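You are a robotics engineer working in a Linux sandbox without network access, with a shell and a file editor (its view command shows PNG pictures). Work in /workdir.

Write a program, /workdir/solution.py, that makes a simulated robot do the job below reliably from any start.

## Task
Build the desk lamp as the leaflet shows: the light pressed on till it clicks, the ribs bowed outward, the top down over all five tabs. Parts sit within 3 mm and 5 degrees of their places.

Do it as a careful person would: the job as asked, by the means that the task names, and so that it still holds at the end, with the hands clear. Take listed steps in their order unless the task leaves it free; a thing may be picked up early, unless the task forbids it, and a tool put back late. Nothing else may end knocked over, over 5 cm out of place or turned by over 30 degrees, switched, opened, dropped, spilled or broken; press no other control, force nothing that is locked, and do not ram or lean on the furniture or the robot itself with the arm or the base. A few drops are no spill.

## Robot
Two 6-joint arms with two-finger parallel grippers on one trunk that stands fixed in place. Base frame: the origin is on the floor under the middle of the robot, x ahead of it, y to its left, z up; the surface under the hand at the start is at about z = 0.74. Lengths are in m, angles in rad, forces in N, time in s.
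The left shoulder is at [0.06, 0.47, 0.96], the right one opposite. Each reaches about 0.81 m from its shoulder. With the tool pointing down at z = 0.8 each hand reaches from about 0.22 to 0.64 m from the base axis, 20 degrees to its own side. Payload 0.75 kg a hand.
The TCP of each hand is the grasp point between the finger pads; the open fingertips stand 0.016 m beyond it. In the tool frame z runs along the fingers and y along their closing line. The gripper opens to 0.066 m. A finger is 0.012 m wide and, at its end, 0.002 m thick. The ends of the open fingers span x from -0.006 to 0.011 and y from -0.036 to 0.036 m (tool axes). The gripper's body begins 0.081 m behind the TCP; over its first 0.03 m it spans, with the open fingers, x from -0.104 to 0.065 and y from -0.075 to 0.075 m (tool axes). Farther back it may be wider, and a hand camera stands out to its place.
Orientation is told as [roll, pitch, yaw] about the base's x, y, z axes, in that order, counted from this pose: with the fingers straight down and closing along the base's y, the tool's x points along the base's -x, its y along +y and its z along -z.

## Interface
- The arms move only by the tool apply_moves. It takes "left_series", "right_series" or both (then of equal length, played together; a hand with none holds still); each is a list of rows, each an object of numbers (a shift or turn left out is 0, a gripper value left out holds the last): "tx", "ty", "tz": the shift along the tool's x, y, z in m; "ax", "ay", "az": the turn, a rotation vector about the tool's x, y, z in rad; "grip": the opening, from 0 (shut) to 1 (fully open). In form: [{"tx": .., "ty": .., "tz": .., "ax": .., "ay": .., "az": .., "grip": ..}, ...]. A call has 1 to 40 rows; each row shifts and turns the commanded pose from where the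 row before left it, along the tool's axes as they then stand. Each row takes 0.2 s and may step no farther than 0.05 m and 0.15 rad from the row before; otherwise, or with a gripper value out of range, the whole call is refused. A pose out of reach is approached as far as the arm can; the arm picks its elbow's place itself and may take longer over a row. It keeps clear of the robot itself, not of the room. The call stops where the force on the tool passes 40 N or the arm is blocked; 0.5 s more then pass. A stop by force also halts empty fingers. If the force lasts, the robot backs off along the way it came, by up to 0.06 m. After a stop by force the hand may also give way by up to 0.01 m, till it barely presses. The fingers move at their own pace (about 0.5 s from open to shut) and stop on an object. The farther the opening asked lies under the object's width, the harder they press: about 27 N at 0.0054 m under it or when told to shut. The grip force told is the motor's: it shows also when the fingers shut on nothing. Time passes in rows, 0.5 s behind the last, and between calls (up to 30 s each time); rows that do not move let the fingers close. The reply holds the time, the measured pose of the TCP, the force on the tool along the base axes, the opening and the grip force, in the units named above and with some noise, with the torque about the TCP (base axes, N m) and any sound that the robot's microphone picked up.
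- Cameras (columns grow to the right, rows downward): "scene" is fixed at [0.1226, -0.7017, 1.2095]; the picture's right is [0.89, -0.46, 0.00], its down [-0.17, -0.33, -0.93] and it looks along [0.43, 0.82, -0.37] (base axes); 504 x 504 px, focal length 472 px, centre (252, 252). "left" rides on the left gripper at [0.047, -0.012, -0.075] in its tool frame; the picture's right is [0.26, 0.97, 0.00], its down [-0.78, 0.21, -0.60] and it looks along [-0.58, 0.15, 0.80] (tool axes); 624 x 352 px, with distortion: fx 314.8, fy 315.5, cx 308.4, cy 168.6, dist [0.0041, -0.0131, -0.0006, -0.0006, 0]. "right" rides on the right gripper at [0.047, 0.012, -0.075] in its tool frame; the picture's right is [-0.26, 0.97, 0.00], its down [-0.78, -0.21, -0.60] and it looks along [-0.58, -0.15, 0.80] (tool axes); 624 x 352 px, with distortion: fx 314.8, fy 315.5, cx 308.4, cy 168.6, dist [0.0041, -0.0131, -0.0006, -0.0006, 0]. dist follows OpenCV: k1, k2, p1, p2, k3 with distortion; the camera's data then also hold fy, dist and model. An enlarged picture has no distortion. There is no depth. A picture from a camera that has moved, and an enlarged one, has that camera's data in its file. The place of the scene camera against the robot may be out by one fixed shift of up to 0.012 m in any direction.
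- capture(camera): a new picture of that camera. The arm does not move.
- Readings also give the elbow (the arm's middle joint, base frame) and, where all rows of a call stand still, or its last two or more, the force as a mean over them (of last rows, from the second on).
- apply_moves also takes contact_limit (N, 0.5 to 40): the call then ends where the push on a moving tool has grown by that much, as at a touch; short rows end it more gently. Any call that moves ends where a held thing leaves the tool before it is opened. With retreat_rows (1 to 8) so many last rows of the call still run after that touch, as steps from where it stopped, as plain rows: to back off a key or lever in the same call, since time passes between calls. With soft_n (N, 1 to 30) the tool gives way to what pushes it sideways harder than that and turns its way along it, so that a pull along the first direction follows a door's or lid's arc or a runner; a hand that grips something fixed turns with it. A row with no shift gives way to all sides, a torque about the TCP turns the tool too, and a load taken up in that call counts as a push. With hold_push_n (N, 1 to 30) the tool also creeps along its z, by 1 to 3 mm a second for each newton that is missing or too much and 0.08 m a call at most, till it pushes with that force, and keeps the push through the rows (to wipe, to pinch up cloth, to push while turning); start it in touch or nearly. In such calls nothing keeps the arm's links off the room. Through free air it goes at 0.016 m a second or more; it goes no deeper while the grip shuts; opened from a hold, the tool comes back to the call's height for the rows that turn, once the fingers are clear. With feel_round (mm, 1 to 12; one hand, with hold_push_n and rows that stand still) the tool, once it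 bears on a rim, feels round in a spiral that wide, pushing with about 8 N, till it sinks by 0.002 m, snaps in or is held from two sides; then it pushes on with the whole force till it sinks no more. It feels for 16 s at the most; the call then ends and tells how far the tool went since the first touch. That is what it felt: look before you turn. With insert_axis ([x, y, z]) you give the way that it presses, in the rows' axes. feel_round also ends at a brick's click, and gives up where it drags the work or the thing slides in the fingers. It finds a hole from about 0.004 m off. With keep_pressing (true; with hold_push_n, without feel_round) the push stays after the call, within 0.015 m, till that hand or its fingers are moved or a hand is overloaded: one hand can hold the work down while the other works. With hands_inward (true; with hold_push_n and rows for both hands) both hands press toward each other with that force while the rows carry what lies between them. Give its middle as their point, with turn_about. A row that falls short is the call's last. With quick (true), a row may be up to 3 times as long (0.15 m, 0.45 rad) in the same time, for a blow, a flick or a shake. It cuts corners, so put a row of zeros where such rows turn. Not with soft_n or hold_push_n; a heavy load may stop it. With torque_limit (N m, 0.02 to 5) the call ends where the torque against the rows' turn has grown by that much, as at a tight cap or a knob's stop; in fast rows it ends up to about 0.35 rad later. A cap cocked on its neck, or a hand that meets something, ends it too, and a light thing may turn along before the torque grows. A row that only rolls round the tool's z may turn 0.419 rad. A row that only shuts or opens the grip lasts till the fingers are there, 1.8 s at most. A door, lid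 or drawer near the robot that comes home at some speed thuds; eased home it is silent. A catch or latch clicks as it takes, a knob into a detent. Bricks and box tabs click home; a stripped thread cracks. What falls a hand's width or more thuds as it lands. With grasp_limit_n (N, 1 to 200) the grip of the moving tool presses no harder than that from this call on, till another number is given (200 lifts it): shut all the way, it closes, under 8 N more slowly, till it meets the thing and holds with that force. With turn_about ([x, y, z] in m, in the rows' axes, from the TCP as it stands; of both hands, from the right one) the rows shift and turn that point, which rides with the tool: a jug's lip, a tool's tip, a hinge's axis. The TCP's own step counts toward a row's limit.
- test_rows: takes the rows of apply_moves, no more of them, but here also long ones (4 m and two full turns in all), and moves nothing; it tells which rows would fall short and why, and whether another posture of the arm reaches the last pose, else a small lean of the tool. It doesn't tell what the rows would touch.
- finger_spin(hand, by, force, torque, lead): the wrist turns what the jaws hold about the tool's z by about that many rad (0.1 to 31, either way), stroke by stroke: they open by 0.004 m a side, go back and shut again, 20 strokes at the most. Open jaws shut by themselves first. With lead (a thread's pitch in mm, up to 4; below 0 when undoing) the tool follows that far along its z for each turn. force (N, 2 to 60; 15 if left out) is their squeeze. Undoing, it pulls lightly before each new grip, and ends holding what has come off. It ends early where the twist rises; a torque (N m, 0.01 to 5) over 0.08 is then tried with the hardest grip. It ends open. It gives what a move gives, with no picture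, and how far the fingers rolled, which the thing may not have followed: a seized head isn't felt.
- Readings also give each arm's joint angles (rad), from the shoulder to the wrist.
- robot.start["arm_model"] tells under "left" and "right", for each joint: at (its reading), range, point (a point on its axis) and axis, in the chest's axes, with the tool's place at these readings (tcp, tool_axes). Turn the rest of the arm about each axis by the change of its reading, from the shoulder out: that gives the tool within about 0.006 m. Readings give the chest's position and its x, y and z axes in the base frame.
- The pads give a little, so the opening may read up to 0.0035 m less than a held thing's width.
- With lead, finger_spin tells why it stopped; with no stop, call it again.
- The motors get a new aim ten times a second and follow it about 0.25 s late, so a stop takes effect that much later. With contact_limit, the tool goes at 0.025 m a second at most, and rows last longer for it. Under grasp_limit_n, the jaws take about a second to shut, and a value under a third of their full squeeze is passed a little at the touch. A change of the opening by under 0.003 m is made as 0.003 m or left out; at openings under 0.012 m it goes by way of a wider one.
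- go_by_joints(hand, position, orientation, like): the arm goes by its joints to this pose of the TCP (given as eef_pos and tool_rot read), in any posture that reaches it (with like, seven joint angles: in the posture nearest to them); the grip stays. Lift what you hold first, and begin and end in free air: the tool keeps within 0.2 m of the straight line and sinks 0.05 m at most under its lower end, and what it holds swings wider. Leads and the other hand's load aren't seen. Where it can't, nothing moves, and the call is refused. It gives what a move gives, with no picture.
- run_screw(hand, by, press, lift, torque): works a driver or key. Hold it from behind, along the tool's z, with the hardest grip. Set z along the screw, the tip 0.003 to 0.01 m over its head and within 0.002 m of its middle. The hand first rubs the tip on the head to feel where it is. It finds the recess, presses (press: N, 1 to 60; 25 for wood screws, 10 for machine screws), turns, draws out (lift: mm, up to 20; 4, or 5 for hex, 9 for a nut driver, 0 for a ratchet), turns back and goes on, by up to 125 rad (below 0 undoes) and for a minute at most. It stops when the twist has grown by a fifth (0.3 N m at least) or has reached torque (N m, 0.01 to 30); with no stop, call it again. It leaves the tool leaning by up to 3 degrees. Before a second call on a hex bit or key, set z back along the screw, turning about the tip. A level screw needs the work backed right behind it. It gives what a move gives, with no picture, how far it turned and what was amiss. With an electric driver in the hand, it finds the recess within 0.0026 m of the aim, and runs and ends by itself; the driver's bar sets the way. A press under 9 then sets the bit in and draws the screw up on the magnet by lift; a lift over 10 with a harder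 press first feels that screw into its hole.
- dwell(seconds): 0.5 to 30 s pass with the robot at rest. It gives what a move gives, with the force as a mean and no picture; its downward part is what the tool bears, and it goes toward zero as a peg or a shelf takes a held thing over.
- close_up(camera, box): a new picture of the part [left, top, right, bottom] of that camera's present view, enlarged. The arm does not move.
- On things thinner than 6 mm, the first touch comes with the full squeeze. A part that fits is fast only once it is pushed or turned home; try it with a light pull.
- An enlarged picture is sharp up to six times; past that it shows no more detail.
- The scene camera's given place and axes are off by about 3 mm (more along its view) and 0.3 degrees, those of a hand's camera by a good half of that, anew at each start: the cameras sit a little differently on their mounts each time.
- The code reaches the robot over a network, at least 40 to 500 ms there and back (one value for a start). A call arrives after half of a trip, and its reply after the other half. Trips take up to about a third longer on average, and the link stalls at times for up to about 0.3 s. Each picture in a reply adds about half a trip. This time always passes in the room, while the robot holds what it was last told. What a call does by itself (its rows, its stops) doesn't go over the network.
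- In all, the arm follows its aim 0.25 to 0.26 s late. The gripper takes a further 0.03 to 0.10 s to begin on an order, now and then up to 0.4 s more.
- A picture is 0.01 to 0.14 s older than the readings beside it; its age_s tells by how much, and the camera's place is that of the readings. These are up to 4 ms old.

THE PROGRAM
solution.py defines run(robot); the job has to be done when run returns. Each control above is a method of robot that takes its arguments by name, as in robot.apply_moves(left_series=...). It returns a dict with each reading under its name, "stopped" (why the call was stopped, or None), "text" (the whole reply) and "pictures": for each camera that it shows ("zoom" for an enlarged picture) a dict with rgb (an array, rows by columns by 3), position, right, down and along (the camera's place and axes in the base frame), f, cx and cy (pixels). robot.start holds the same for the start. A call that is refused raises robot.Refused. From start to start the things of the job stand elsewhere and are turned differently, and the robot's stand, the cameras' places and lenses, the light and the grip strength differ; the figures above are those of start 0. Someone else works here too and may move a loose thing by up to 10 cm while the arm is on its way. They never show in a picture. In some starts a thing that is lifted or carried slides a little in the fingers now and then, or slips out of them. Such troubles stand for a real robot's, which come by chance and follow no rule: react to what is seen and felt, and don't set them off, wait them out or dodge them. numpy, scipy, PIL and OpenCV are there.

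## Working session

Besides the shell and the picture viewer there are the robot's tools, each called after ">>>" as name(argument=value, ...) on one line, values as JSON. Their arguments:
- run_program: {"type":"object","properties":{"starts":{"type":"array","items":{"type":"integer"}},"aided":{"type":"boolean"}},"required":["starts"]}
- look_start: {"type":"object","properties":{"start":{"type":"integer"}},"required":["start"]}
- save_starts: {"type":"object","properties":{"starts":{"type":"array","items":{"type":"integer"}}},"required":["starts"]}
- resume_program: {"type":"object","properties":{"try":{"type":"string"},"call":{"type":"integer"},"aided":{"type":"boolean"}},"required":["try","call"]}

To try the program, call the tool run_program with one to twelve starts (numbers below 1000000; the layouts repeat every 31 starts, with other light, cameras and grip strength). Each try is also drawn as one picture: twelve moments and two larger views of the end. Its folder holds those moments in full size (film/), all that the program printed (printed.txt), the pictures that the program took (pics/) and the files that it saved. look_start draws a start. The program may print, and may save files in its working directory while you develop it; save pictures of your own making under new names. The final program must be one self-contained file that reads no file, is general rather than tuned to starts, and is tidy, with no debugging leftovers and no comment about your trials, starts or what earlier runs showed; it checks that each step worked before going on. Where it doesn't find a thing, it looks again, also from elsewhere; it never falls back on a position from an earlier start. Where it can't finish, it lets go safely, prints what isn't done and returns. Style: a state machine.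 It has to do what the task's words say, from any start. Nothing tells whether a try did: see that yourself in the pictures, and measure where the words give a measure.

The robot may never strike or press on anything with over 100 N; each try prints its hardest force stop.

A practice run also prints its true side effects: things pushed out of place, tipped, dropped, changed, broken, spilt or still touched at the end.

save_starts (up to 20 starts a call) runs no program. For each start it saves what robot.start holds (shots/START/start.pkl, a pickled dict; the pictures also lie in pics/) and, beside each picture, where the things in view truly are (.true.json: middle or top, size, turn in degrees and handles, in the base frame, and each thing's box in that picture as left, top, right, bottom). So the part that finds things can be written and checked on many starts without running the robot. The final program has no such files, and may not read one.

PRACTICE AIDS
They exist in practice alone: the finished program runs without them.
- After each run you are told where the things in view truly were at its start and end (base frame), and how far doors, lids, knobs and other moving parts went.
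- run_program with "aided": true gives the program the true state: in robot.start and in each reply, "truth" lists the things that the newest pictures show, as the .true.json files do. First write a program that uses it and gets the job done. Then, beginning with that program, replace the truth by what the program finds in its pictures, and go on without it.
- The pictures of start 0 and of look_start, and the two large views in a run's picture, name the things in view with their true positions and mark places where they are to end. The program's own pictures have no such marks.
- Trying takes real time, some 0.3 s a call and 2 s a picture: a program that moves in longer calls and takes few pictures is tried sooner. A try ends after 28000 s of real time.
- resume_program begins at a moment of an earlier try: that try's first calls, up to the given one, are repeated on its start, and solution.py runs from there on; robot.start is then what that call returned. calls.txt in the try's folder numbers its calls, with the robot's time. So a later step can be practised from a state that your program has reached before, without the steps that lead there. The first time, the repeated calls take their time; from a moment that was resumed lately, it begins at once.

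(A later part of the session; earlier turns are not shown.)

```bash
cd /workdir/dev; cat p3_arm.py; cat p4_plan.py
```

```text
from p2_vision import *  # DBG


# ---------------------------------------------------------------- the arms

class Calibration:
    """Where the hands truly are at given joint readings. Each arm's zero errors, its give under
    load and its camera's seat are learnt from pictures of the lamp base, which lies level."""

    SPREAD = np.r_[np.full(6, 0.03), np.full(3, 0.03), np.full(3, 0.4 * MM), np.full(3, 0.003)]
    NOISE = np.r_[np.full(3, 0.7 * MM), np.full(3, 0.004)]
    AT_ODDS = 25.0

    def __init__(self, mounts):
        self.mounts = mounts
        self.values = {side: np.zeros(len(self.SPREAD)) for side in mounts}
        self.places, self.sightings, self.cost = [], [], 0.0

    def error(self, side, q):
        error = self.values[side][:6].copy()
        error[[1, 2, 4]] += self.values[side][6:9] * levers(q)[[1, 2, 4]]
        return error

    def tool(self, side, q):
        return forward(SHOULDER[side], q + self.error(side, q))

    def camera(self, side, q):
        return self.tool(side, q) @ motion(self.values[side][9:]) @ self.mounts[side]

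    def joints(self, side, T, near=None):
        """The joint readings at which the tool truly stands at T."""
        q = backward(SHOULDER[side], T, near)
        return q - self.error(side, q - self.error(side, q))

    def base_moved(self):
        if self.places and self.places[-1] is not None:
            self.places.append(None)

    def learn(self, side, q, seen):
        """Takes in the base's pose as this arm's camera saw it; returns its pose on the table.
        A sighting that is at odds with those before it means that the base has been moved."""
        base = self.camera(side, q) @ seen
        fresh = not self.places or self.places[-1] is None
        if fresh:
            self.places[-1:] = [np.r_[base[:2, 3], yaw_of(base)]]
        turns = round((self.places[-1][2] - yaw_of(base)) / FIFTH)
        self.sightings.append((side, q, seen @ flat_pose(0, 0, 0, turns * FIFTH), len(self.places) - 1))
        n = len(self.SPREAD)

        def misses(x):
            self.values = {"left": x[:n], "right": x[n:2 * n]}
            self.places = list(x[2 * n:].reshape(-1, 3))
            rows = [difference(self.place(k), self.camera(side_, q_) @ seen_) / self.NOISE
                    for side_, q_, seen_, k in self.sightings]
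            return np.concatenate([x[:2 * n] / np.tile(self.SPREAD, 2)] + rows)

        start = np.concatenate([self.values["left"], self.values["right"]] + self.places)
        solved = least_squares(misses, start, x_scale=0.01, loss="soft_l1", f_scale=3.0, ftol=1e-3, max_nfev=8)
        self.rise = solved.cost - self.cost  # DBG
        if solved.cost > self.cost + self.AT_ODDS and not fresh:
            misses(start)
            self.sightings.pop()
            self.base_moved()
            return self.learn(side, q, seen)
        misses(solved.x)
        self.cost = solved.cost
        return self.place(-1)

    def looks(self, side, here=False):
        """How often this arm has seen the base: in all, or where it stands now."""
        return sum(seer == side and (not here or k == len(self.places) - 1) for seer, _, _, k in self.sightings)

    def place(self, k):
        x, y, yaw = self.places[k]
        return flat_pose(x, y, BASE.level, yaw)


def read_pose(reply, side):
    return pose(Rotation.from_euler("xyz", reply[side + "_tool_rot"]).as_matrix() @ DOWNWARD, reply[side + "_eef_pos"])


def camera_mount(start, side):
    """Where a hand's camera sits on the tool, set right by where it sees the fingertips."""
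    data = start["pictures"][side]
    view = View(data, inverse(read_pose(start, side)) @ camera_pose(data), USUAL_MAT)
    view.hidden[:] = False
    fingers = finger_edges(np.copysign(Arm.OPENING / 2, view.pose[1, 3]))
    tool, share, _ = fit(view, fingers, np.eye(4), np.repeat([2 * MM, 0.002], 3), 5 * MM)
    return inverse(tool) @ view.pose if share > 0.6 else view.pose


def eased(n):
    """n fractions of a way that begin and end gently."""
    steps = np.minimum(1, np.minimum(np.arange(1, n + 1) / 2, np.arange(n, 0, -1) / 3))
    return np.cumsum(steps) / steps.sum()


class Arm:
    """Moves one hand to true poses, making up for the sag and the friction of its soft joints."""

    SAG = np.array([0.0, 0.05, 0.03, 0.0, 0.0, 0.0])
    FRICTION = np.array([0.0045, 0.013, 0.0105, 0.005, 0.006, 0.008])
    STIFFNESS = np.array([95.0, 165.0, 245.0, 48.0, 79.0, 15.0])
    SHAKE = (1.3, -1.15, 1.0, -0.85, 0.7, -0.55, 0.0)
    OPENING = 0.066

    def __init__(self, robot, side, calibration):
        self.robot, self.side, self.calibration = robot, side, calibration
        self.shoulder = SHOULDER[side]
        self.take(robot.start)
        self.command, self.goal = read_pose(robot.start, side), self.q
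        self.trim, self.adrift = np.zeros(6), True
        self.lens = {key: value for key, value in robot.start["pictures"][side].items() if key != "rgb"}
        self.mat = USUAL_MAT

    def take(self, reply):
        """Takes in a reply; the finely told position of the tool sharpens the coarsely told angles."""
        self.reply, self.width = reply, reply[self.side + "_grip_width"]
        q = np.delete(reply[self.side + "_joint angles"], 2) * JOINT_SIGNS[self.side]
        near, told = forward(self.shoulder, q), read_pose(reply, self.side)
        weights = np.repeat([20.0, 1.0], 3)
        miss = np.r_[told[:3, 3] - near[:3, 3], rotvec(told[:3, :3] @ near[:3, :3].T)] * weights
        system = np.vstack([jacobian(self.shoulder, q, near[:3, 3]) * weights[:, None], np.eye(6)])
        self.q = q + np.linalg.lstsq(system, np.r_[miss, np.zeros(6)], rcond=None)[0]

    @property
    def tool(self):
        return self.calibration.tool(self.side, self.q)

    def aim(self, q):
        """The joint command that leaves the arm at q."""
        return q - self.SAG * levers(q) + self.trim

    def give(self, force, point):
        """How far the joint commands must lead for the tool to push with this force at this point."""
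        return jacobian(self.shoulder, self.q, point)[:3].T @ force / self.STIFFNESS

    @property
    def force(self):
        """The force on the tool."""
        return np.array(self.reply.get(self.side + "_mean force", self.reply[self.side + "_wrist_force"]))

    def send(self, commands, opening=None, **options):
        """Plays joint commands, one for each row; returns why the call stopped, if it did."""
        rows = []
        for command in commands:
            for target in between(self.command, forward(self.shoulder, command), 0.048, 0.145):
                rows.append(dict(zip(("tx", "ty", "tz", "ax", "ay", "az"), difference(self.command, target).tolist())))
                self.command = target
        if opening is not None:
            rows[0]["grip"] = min(1.0, opening / self.OPENING)
        return self.play(rows, **options)

    def play(self, rows, **options):
        for k in range(0, len(rows), 40):
            self.take(self.robot.apply_moves(**{self.side + "_series": rows[k:k + 40]}, **options))
            stop = self.reply["stopped"] or ("out of reach" if "out of reach" in self.reply["text"] else None)
            if stop:
                self.adrift, self.goal = True, self.q
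                self.command = forward(self.shoulder, self.aim(self.q))
                return stop
        return None

    def insist(self, stop):
        if stop:
            raise Trouble(f"the {self.side} arm fell short: {stop}")

    def swing(self, q):
        """Goes by the joints, through free air; the robot's command then agrees with the one kept here."""
        self.goal, command = q, self.aim(q)
        self.command = forward(self.shoulder, command)
        angles = Rotation.from_matrix(self.command[:3, :3] @ DOWNWARD).as_euler("xyz")
        like = np.insert(command * JOINT_SIGNS[self.side], 2, 0.0)
        self.take(self.robot.go_by_joints(hand=self.side, position=self.command[:3, 3].tolist(),
                                          orientation=angles.tolist(), like=like.tolist()))
        self.adrift = bool(self.reply["stopped"])
        self.insist(self.reply["stopped"])

    def anchor(self):
        if self.adrift:
            self.swing(self.goal)

    @property
    def target(self):
        return self.calibration.tool(self.side, self.goal)

    def leg(self, q, B, speed, spin=0.0):
        """Joint readings along the straight line from q to B, with this further turn about the upright."""
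        A, way = self.calibration.tool(self.side, q), [q]
        shift, turn = B[:3, 3] - A[:3, 3], rotvec(B[:3, :3] @ A[:3, :3].T)
        for s in eased(int(max(norm(shift) / (0.2 * speed), norm(turn + spin * UP) / 0.125)) + 3):
            T = pose(rot_z(spin * s) @ rot(turn * s) @ A[:3, :3], A[:3, 3] + s * shift)
            way.append(self.calibration.joints(self.side, T, way[-1]))
        return np.array(way)

    def way(self, targets, speed):
        """Joint readings along straight lines through the targets; the hand never rolls through its stop."""
        way = self.goal[None]
        for B in targets:
            leg = self.leg(way[-1], B, speed)
            jump = max(np.diff(leg[:, 5]), key=abs)
            if abs(jump) > 1.7 * np.pi:
                leg = self.leg(way[-1], B, speed, -np.copysign(2 * np.pi, jump))
            way = np.vstack([way, leg[1:]])
        return way

    def glide(self, *targets, speed=0.17, opening=None, **options):
        """Moves through the targets; returns why it stopped short, if it did."""
        way = self.way(targets, speed)
        drag = self.FRICTION * np.tanh(np.diff(way, axis=0) / 0.0003)
        commands = [self.aim(q) + d for q, d in zip(way[1:], drag)]
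        self.goal = way[-1]
        return self.send(commands + [commands[-1], self.aim(self.goal)], opening, **options)

    def move(self, *targets, **options):
        self.insist(self.glide(*targets, **options))

    def go(self, T):
        """Moves through free air: straight, or by the joints where the wrist would have to whirl."""
        if abs(self.way([T], 0.1)[:, 4]).min() > 0.12:
            self.move(T)
        else:
            self.swing(self.calibration.joints(self.side, T, self.goal))

    def creep(self, targets, speed=0.05):
        """Goes on through targets that lie in a line; each step makes up for what the one before missed."""
        trim = self.trim
        try:
            for T in targets:
                self.move(T, speed=speed)
                self.robot.note("   creep", self.side, difference(T, self.tool)[:3] / MM)  # DBG
                self.trim = self.trim + np.clip(self.goal - self.q, -0.01, 0.01)
        finally:
            self.trim = trim

    def settle(self, T, within=1.0 * MM, tries=3):
        """Shakes the joints into the middle of their friction till the tool stands at T."""
        self.goal = self.calibration.joints(self.side, T, self.goal)
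        for _ in range(tries):
            self.insist(self.send([self.aim(self.goal) + size * self.FRICTION for size in self.SHAKE]))
            self.trim += 0.5 * np.clip(self.goal - self.q, -0.01, 0.01) * (self.SAG > 0)
            miss = difference(T, self.tool)
            self.robot.note("   settle", self.side, miss[:3] / MM, miss[3:] / DEG, "trim", self.trim * 1000)  # DBG
            if norm(miss[:2]) < within and abs(miss[2]) < 2 * within and norm(miss[3:]) < 6 * within:
                break

    def relax(self):
        """Stops pressing: the command goes to where the arm stands."""
        self.goal = self.q
        self.send([self.aim(self.q)] * 2)

    def grip(self, opening, force=None):
        options = {} if force is None else {"grasp_limit_n": force}
        self.play([{"grip": min(1.0, opening / self.OPENING)}], **options)
        return self.width

    def look(self, centre=None, radius=None):
        """A picture of the hand's camera: all of it, or enlarged around a ball."""
        if centre is None:
            data = self.robot.capture(camera=self.side)["pictures"][self.side]
        else:
            x, y, z = carry(inverse(self.calibration.camera(self.side, self.q)), centre)
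            f, size = self.lens["f"], np.array([624, 352])
            half = np.clip(f * radius * norm([x, y, z]) / z ** 2, 30, 175) * size / size[1]
            middle = np.clip([self.lens["cx"] + f * x / z, self.lens["cy"] + f * y / z], half, size - half)
            box = np.r_[middle - half, middle + half].round().astype(int).tolist()
            data = self.robot.close_up(camera=self.side, box=box)["pictures"]["zoom"]
        mat = mat_colour(data["rgb"])
        self.mat = self.mat if mat is None else mat
        view = View(data, self.calibration.camera(self.side, self.q), self.mat)
        view.side, view.q = self.side, self.q
        self.robot.keep(view, data)  # DBG
        return view


class Load:
    """A part that a hand has taken: where it stood, and how it sits in the fingers."""

    def __init__(self, arm, name, origin, hull):
        self.arm, self.name, self.origin, self.hull = arm, name, origin, hull
        self.held, self.width = inverse(arm.tool) @ origin, arm.width

    @property
    def pose(self):
        return self.arm.tool @ self.held

    def slipped(self):
        return self.arm.width < 0.5 * self.width or "left the tool" in (self.arm.reply["stopped"] or "")

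    def check(self):
        if self.slipped():
            raise Trouble(f"the {self.name} slipped out of the fingers")
from p3_arm import *  # DBG


# ---------------------------------------------------------------- room and reach

TIP = np.array([3.0, 0.0, 16.0]) * MM      # the middle between the fingertips, in the tool's frame
PINCH = {"base": (16 * MM, 0.5 * MM), "top": (34 * MM, 4 * MM),      # width and height at which a part is taken
         "light": (49 * MM, 6 * MM), "tube": (56 * MM, 88 * MM)}
RIB_GRASP = pose(np.diag([1.0, -1.0, -1.0]), np.array([6.0, 0.0, 74.0]) * MM)
PADS = np.array([3.0, 0.0, 8.0]) * MM      # where the fingers bear on a rib
OVER_BLOCK = 0.07
LEAFLET_FOOT, LEAFLET_SLOPE, LEAFLET_TOP = 0.61, 0.3, 1.01


def hand_points(opening):
    """Points on the outside of the gripper, in the tool's frame."""
    half = opening / MM / 2
    fingers = [(3 - s / 22 + i * (5 + s / 3), j * (half + out), 16 - s) for s in (0, 22, 44, 66)
               for i in (-1, 1) for j in (-1, 1) for out in (0.07 * s, 2 + 0.37 * s)]
    rail = [(x, y, z) for x, z in ((-16, -75), (22, -75), (-36, -95), (30, -95)) for y in range(-76, 77, 38)]
    camera = [(x, y, z) for x, z in ((45, -73), (65, -80)) for y in (-30, 0, 30)]
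    bracket = [(x, y, z) for x, z in ((-40, -85), (-70, -108), (-102, -95), (-118, -118)) for y in (-22, 22)]
    return np.vstack([np.array(fingers + rail + camera + bracket) * MM, ring(48, -150, 8), ring(48, -200, 8)])


def posts(part, T):
    """The room that a part takes, as upright cylinders: x, y, radius and the height of the top."""
    return np.array([(*(T[:2, 3] + y * T[:2, 1]), radius, T[2, 3] - part.level + TABLE + part.height) for y, radius in part.posts])


def through(stops):
    return stops[:1] + [T for pair in zip(stops, stops[1:]) for T in between(*pair)]


def swept(part, A, B):
    return np.vstack([posts(part, T) for T in through([A, B])])


def gap(one, other):
    if not len(one) or not len(other):
        return 1.0
    return (norm(one[:, None, :2] - other[None, :, :2]) - one[:, None, 2] - other[None, :, 2]).min()


def apart(points, obstacles):
    """How far these points stay from the obstacles and above the table."""
    aside = norm(points[:, None, :2] - obstacles[None, :, :2]) - obstacles[:, 2]
    above = points[:, None, 2] - obstacles[:, 3]
    distances = np.hypot(np.maximum(aside, 0), np.maximum(above, 0)) + np.minimum(np.maximum(aside, above), 0)
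    return min(distances.min(initial=1.0), points[:, 2].min() - TABLE)


def clearance(T, opening, obstacles, wall):
    """How far the gripper at T stays from the obstacles, the table and the leaflet behind them."""
    points = carry(T, hand_points(opening))
    before = np.maximum(wall + LEAFLET_SLOPE * (points[:, 2] - TABLE) - points[:, 0], points[:, 2] - LEAFLET_TOP)
    points[:32, 2] = np.maximum(points[:32, 2], TABLE + 0.015)
    return min(apart(points, obstacles), before.min() + 0.01)


def backed(T, by):
    return T @ pose(None, (0, 0, -by))


def raised(side, T, z):
    """T at that height or above, drawn toward the shoulder as far as the arm needs."""
    T = shifted(T, UP * max(0.0, z - T[2, 3]))
    wrist = T[:3, 3] - T[:3, 2] * HAND - SHOULDER[side]
    excess = norm(wrist[:2]) - np.sqrt((WRIST_REACH - MM) ** 2 - wrist[2] ** 2)
    return shifted(T, -max(0.0, excess) * unit(wrist * (1, 1, 0)))


def pinch(side, part, T, turn, lean):
    """The tool pose that takes a round part, turned from the arm's own direction and leaning outward."""
    R = tool_axes(bearing(side, T[:3, 3]) + turn, lean)
    return pose(R, T[:3, 3] + UP * (PINCH[part.name][1] + 5 * MM * np.sin(lean)) - R @ TIP)


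def opening_for(part):
    return min(Arm.OPENING, PINCH[part.name][0] + 0.024)


def pinch_serves(side, part, places, turn, lean, obstacles, least):
    """Whether this grasp can take the part at its first place and bring it to the others."""
    first = pinch(side, part, places[0], turn, lean)
    grasps = [T @ inverse(places[0]) @ first for T in places]
    way = through([backed(first, 0.08), first, grasps[-1]])
    if not reaches(side, *way) or not all(reaches(side, shifted(T, 0.05 * UP)) for T in grasps):
        return False
    wall = max(LEAFLET_FOOT, places[0][0, 3] + part.radius)
    return all(clearance(backed(T, by), opening_for(part), obstacles, wall) > least
               for T in grasps for by in (0, 0.04, 0.08))


def choose_pinch(side, part, places, obstacles, leans=(0.0, 0.3, 0.5, 0.65, 0.8)):
    """The most upright grasp, as turn and lean, that serves at all these places of the part."""
    for least in (0.012, 0.004):
        for lean in leans:
            for turn in (0, 0.3, -0.3, 0.45, -0.45, 0.6, -0.6, 0.9, -0.9, 1.3, -1.3, 1.7, -1.7):
                if pinch_serves(side, part, places, turn, lean, obstacles, least):
                    return turn, lean
    return None


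def free_places(part, T, keep_out, later):
    """Places for a loose part, the nearest first, where the left hand can take it straight from above."""
    places = grid_poses(np.arange(0.28, 0.56, 0.025), np.arange(-0.05, 0.62, 0.025), part.level)
    for place in places[np.argsort(norm(places[:, :3, 3] - T[:3, 3]))]:
        if (0.29 < norm(place[:2, 3] - SHOULDER["left"][:2]) < 0.545 and place[0, 3] - part.radius > 0.25
                and gap(posts(part, place), keep_out) > 0.025 and choose_pinch("left", part, [place], later, (0.0,))):
            yield place


def plan_shift(part, T, obstacles, keep_out, later):
    """Which arm brings a loose part to which free place, with which grasp; None if neither can."""
    for side in ("left", "right"):
        if choose_pinch(side, part, [T], obstacles):
            for place, _ in zip(free_places(part, T, keep_out, later), range(40)):
                place = place @ flat_pose(0, 0, 0, yaw_of(T) + bearing(side, place[:3, 3]) - bearing(side, T[:3, 3]))
                grasp = choose_pinch(side, part, [T, place], obstacles)
                if grasp:
                    return side, place, grasp
    return None


def tube_grasp(lean, roll, way):
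    """A grasp across the fallen tube near its end, in its frame: the fingers lean along it and are rolled round it."""
    R = rot_y(roll) @ tool_axes(way * np.pi / 2, way * lean)
    return pose(R, (0, -0.033, 0) - R @ PADS)


def plan_righting(T, obstacles):
    """Which arm takes the fallen tube with which grasp, and where it stands it up; None if neither can."""
    wall = max(LEAFLET_FOOT, carry(T @ LYING, TUBE.hull)[:, 0].max())
    places = [place for place, _ in zip(free_places(TUBE, T, obstacles, obstacles), range(30))][::5]
    for least, lean, roll, side, end, way in product((0.012, 0.006), (0.8, 0.95, 0.6, 0.4, 0.2, 0.0), (0.0, 0.3, -0.3, 0.5, -0.5),
                                                     SHOULDER, (0.0, np.pi), (1, -1)):
        lying, grasp = T @ flat_pose(0, 0, 0, end), tube_grasp(lean, roll, way)
        first = lying @ grasp
        if not reaches(side, first) or min(clearance(backed(first, by), Arm.OPENING, obstacles, wall) for by in (0, 0.04, 0.08)) < least:
            continue
        for place, turn in product(places, (0, 0.5, -0.5, 1, -1, 1.5, -1.5, 2, -2, 2.5, -2.5, 3)):
            place = place @ flat_pose(0, 0, 0, yaw_of(lying) + turn)
            last = place @ inverse(LYING) @ grasp
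            stops = [backed(first, 0.08), first, raised(side, first, 0.92), raised(side, last, 0.92), last, backed(last, 0.09)]
            if (reaches(side, last) and min(clearance(B, Arm.OPENING, obstacles, LEAFLET_FOOT) for B in stops[-2:]) > least
                    and reaches(side, *through(stops), bend=0.3)):
                return side, lying, grasp, place
    return None


def block_grasp(T, lean, height=0.0):
    """The right hand takes the block across its width at its right end, leaning away from the ribs.
    With a height, the pose on the way down to that grasp."""
    along = T[:3, 1] * np.sign(T[1, 1])
    R = tool_axes(np.arctan2(along[1], along[0]), lean)
    return pose(R, T[:3, 3] - (0.097 + 0.4 * height) * along + (height - 0.010) * UP - R @ TIP)


def block_posture(A, B, bends=(0.35, 0.2, 0.13), spare=0.0):
    """The right hand's lean, and whether its wrist is flipped, to slide the block from A to B with the
    wrist well bent; None if the arm cannot do it."""
    for bend, lean, flip in product(bends, (0.8, 0.93, 0.67), (False, True)):
        stops = [block_grasp(A, lean, OVER_BLOCK), block_grasp(A, lean), block_grasp(B, lean), block_grasp(B, lean, OVER_BLOCK)]
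        if reaches("right", *through(stops), spare=spare, flip=flip, bend=bend):
            return lean, flip
    return None


def slot_pose(base, k):
    """Where the k-th rib stands in the base."""
    return base @ flat_pose(0, 0, 0, k * FIFTH) @ flat_pose(SLOT_RADIUS, 0, 0)


def slots_in_reach(base, spare=0.0):
    grasps = [slot_pose(base, k) @ RIB_GRASP for k in range(5)]
    return all(reaches("left", shifted(T, by * UP) @ flat_pose(0, 0, 0, roll), spare=spare)
               for T in grasps for by in (0, 0.16) for roll in (-0.06, 0.06))


def ribs_in_reach(block, seats, spare=0.0):
    return all(reaches("left", shifted(block @ RIB_SEATS[k] @ RIB_GRASP, 0.05 * UP), spare=spare) for k in seats)


def block_goal(block, seats, obstacles):
    """The nearest place for the block from which the left hand can take every rib."""
    part, yaw = block_with(()), yaw_of(block)
    places = grid_poses(np.arange(0.29, 0.46, 0.02), np.arange(-0.02, 0.2, 0.02), part.level, yaw + np.arange(-2, 3) * 0.2)
    costs = norm(places[:, :3, 3] - block[:3, 3]) + 0.15 * norm(places[:, :3, 0] - block[:3, 0])
    for T in places[np.argsort(costs)]:
        if (ribs_in_reach(T, seats, 0.018) and posts(part, T)[:, 0].min() > 0.275
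                and gap(swept(part, block, T), obstacles) > 0.012
                and block_posture(T, T, (0.22,), 0.012) and block_posture(block, T, (0.22,))):
            return T
    return None


def base_goal(base, lane, block, loose):
    """Where to build: within easy reach of the left arm, clear of the block's lane, and with as
    little as may be in the way. The base is turned so that no slot needs the wrist's blind angle."""
    best, least = None, np.inf
    for T in grid_poses(np.arange(0.30, 0.53, 0.02), np.arange(0.14, 0.5, 0.02), BASE.level):
        distance = norm(T[:2, 3] - SHOULDER["left"][:2])
        if not 0.36 < distance < 0.465 or gap(posts(BASE, T), lane) < 0.025:
            continue
        off = wrap(yaw_of(base) - bearing("left", T[:3, 3]), FIFTH)
        T = T @ flat_pose(0, 0, 0, yaw_of(base) - off + np.copysign(max(abs(off), 0.4), off))
        way = swept(BASE, base, T)
        if gap(way, block) < min(0.015, gap(posts(BASE, base), block) - MM):
            continue
        cost = norm(T[:3, 3] - base[:3, 3]) + 2 * abs(distance - 0.42) + 0.3 * sum(gap(way, x) < 0.015 for x in loose)
        if cost < least:
            best, least = T, cost
    return best
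```

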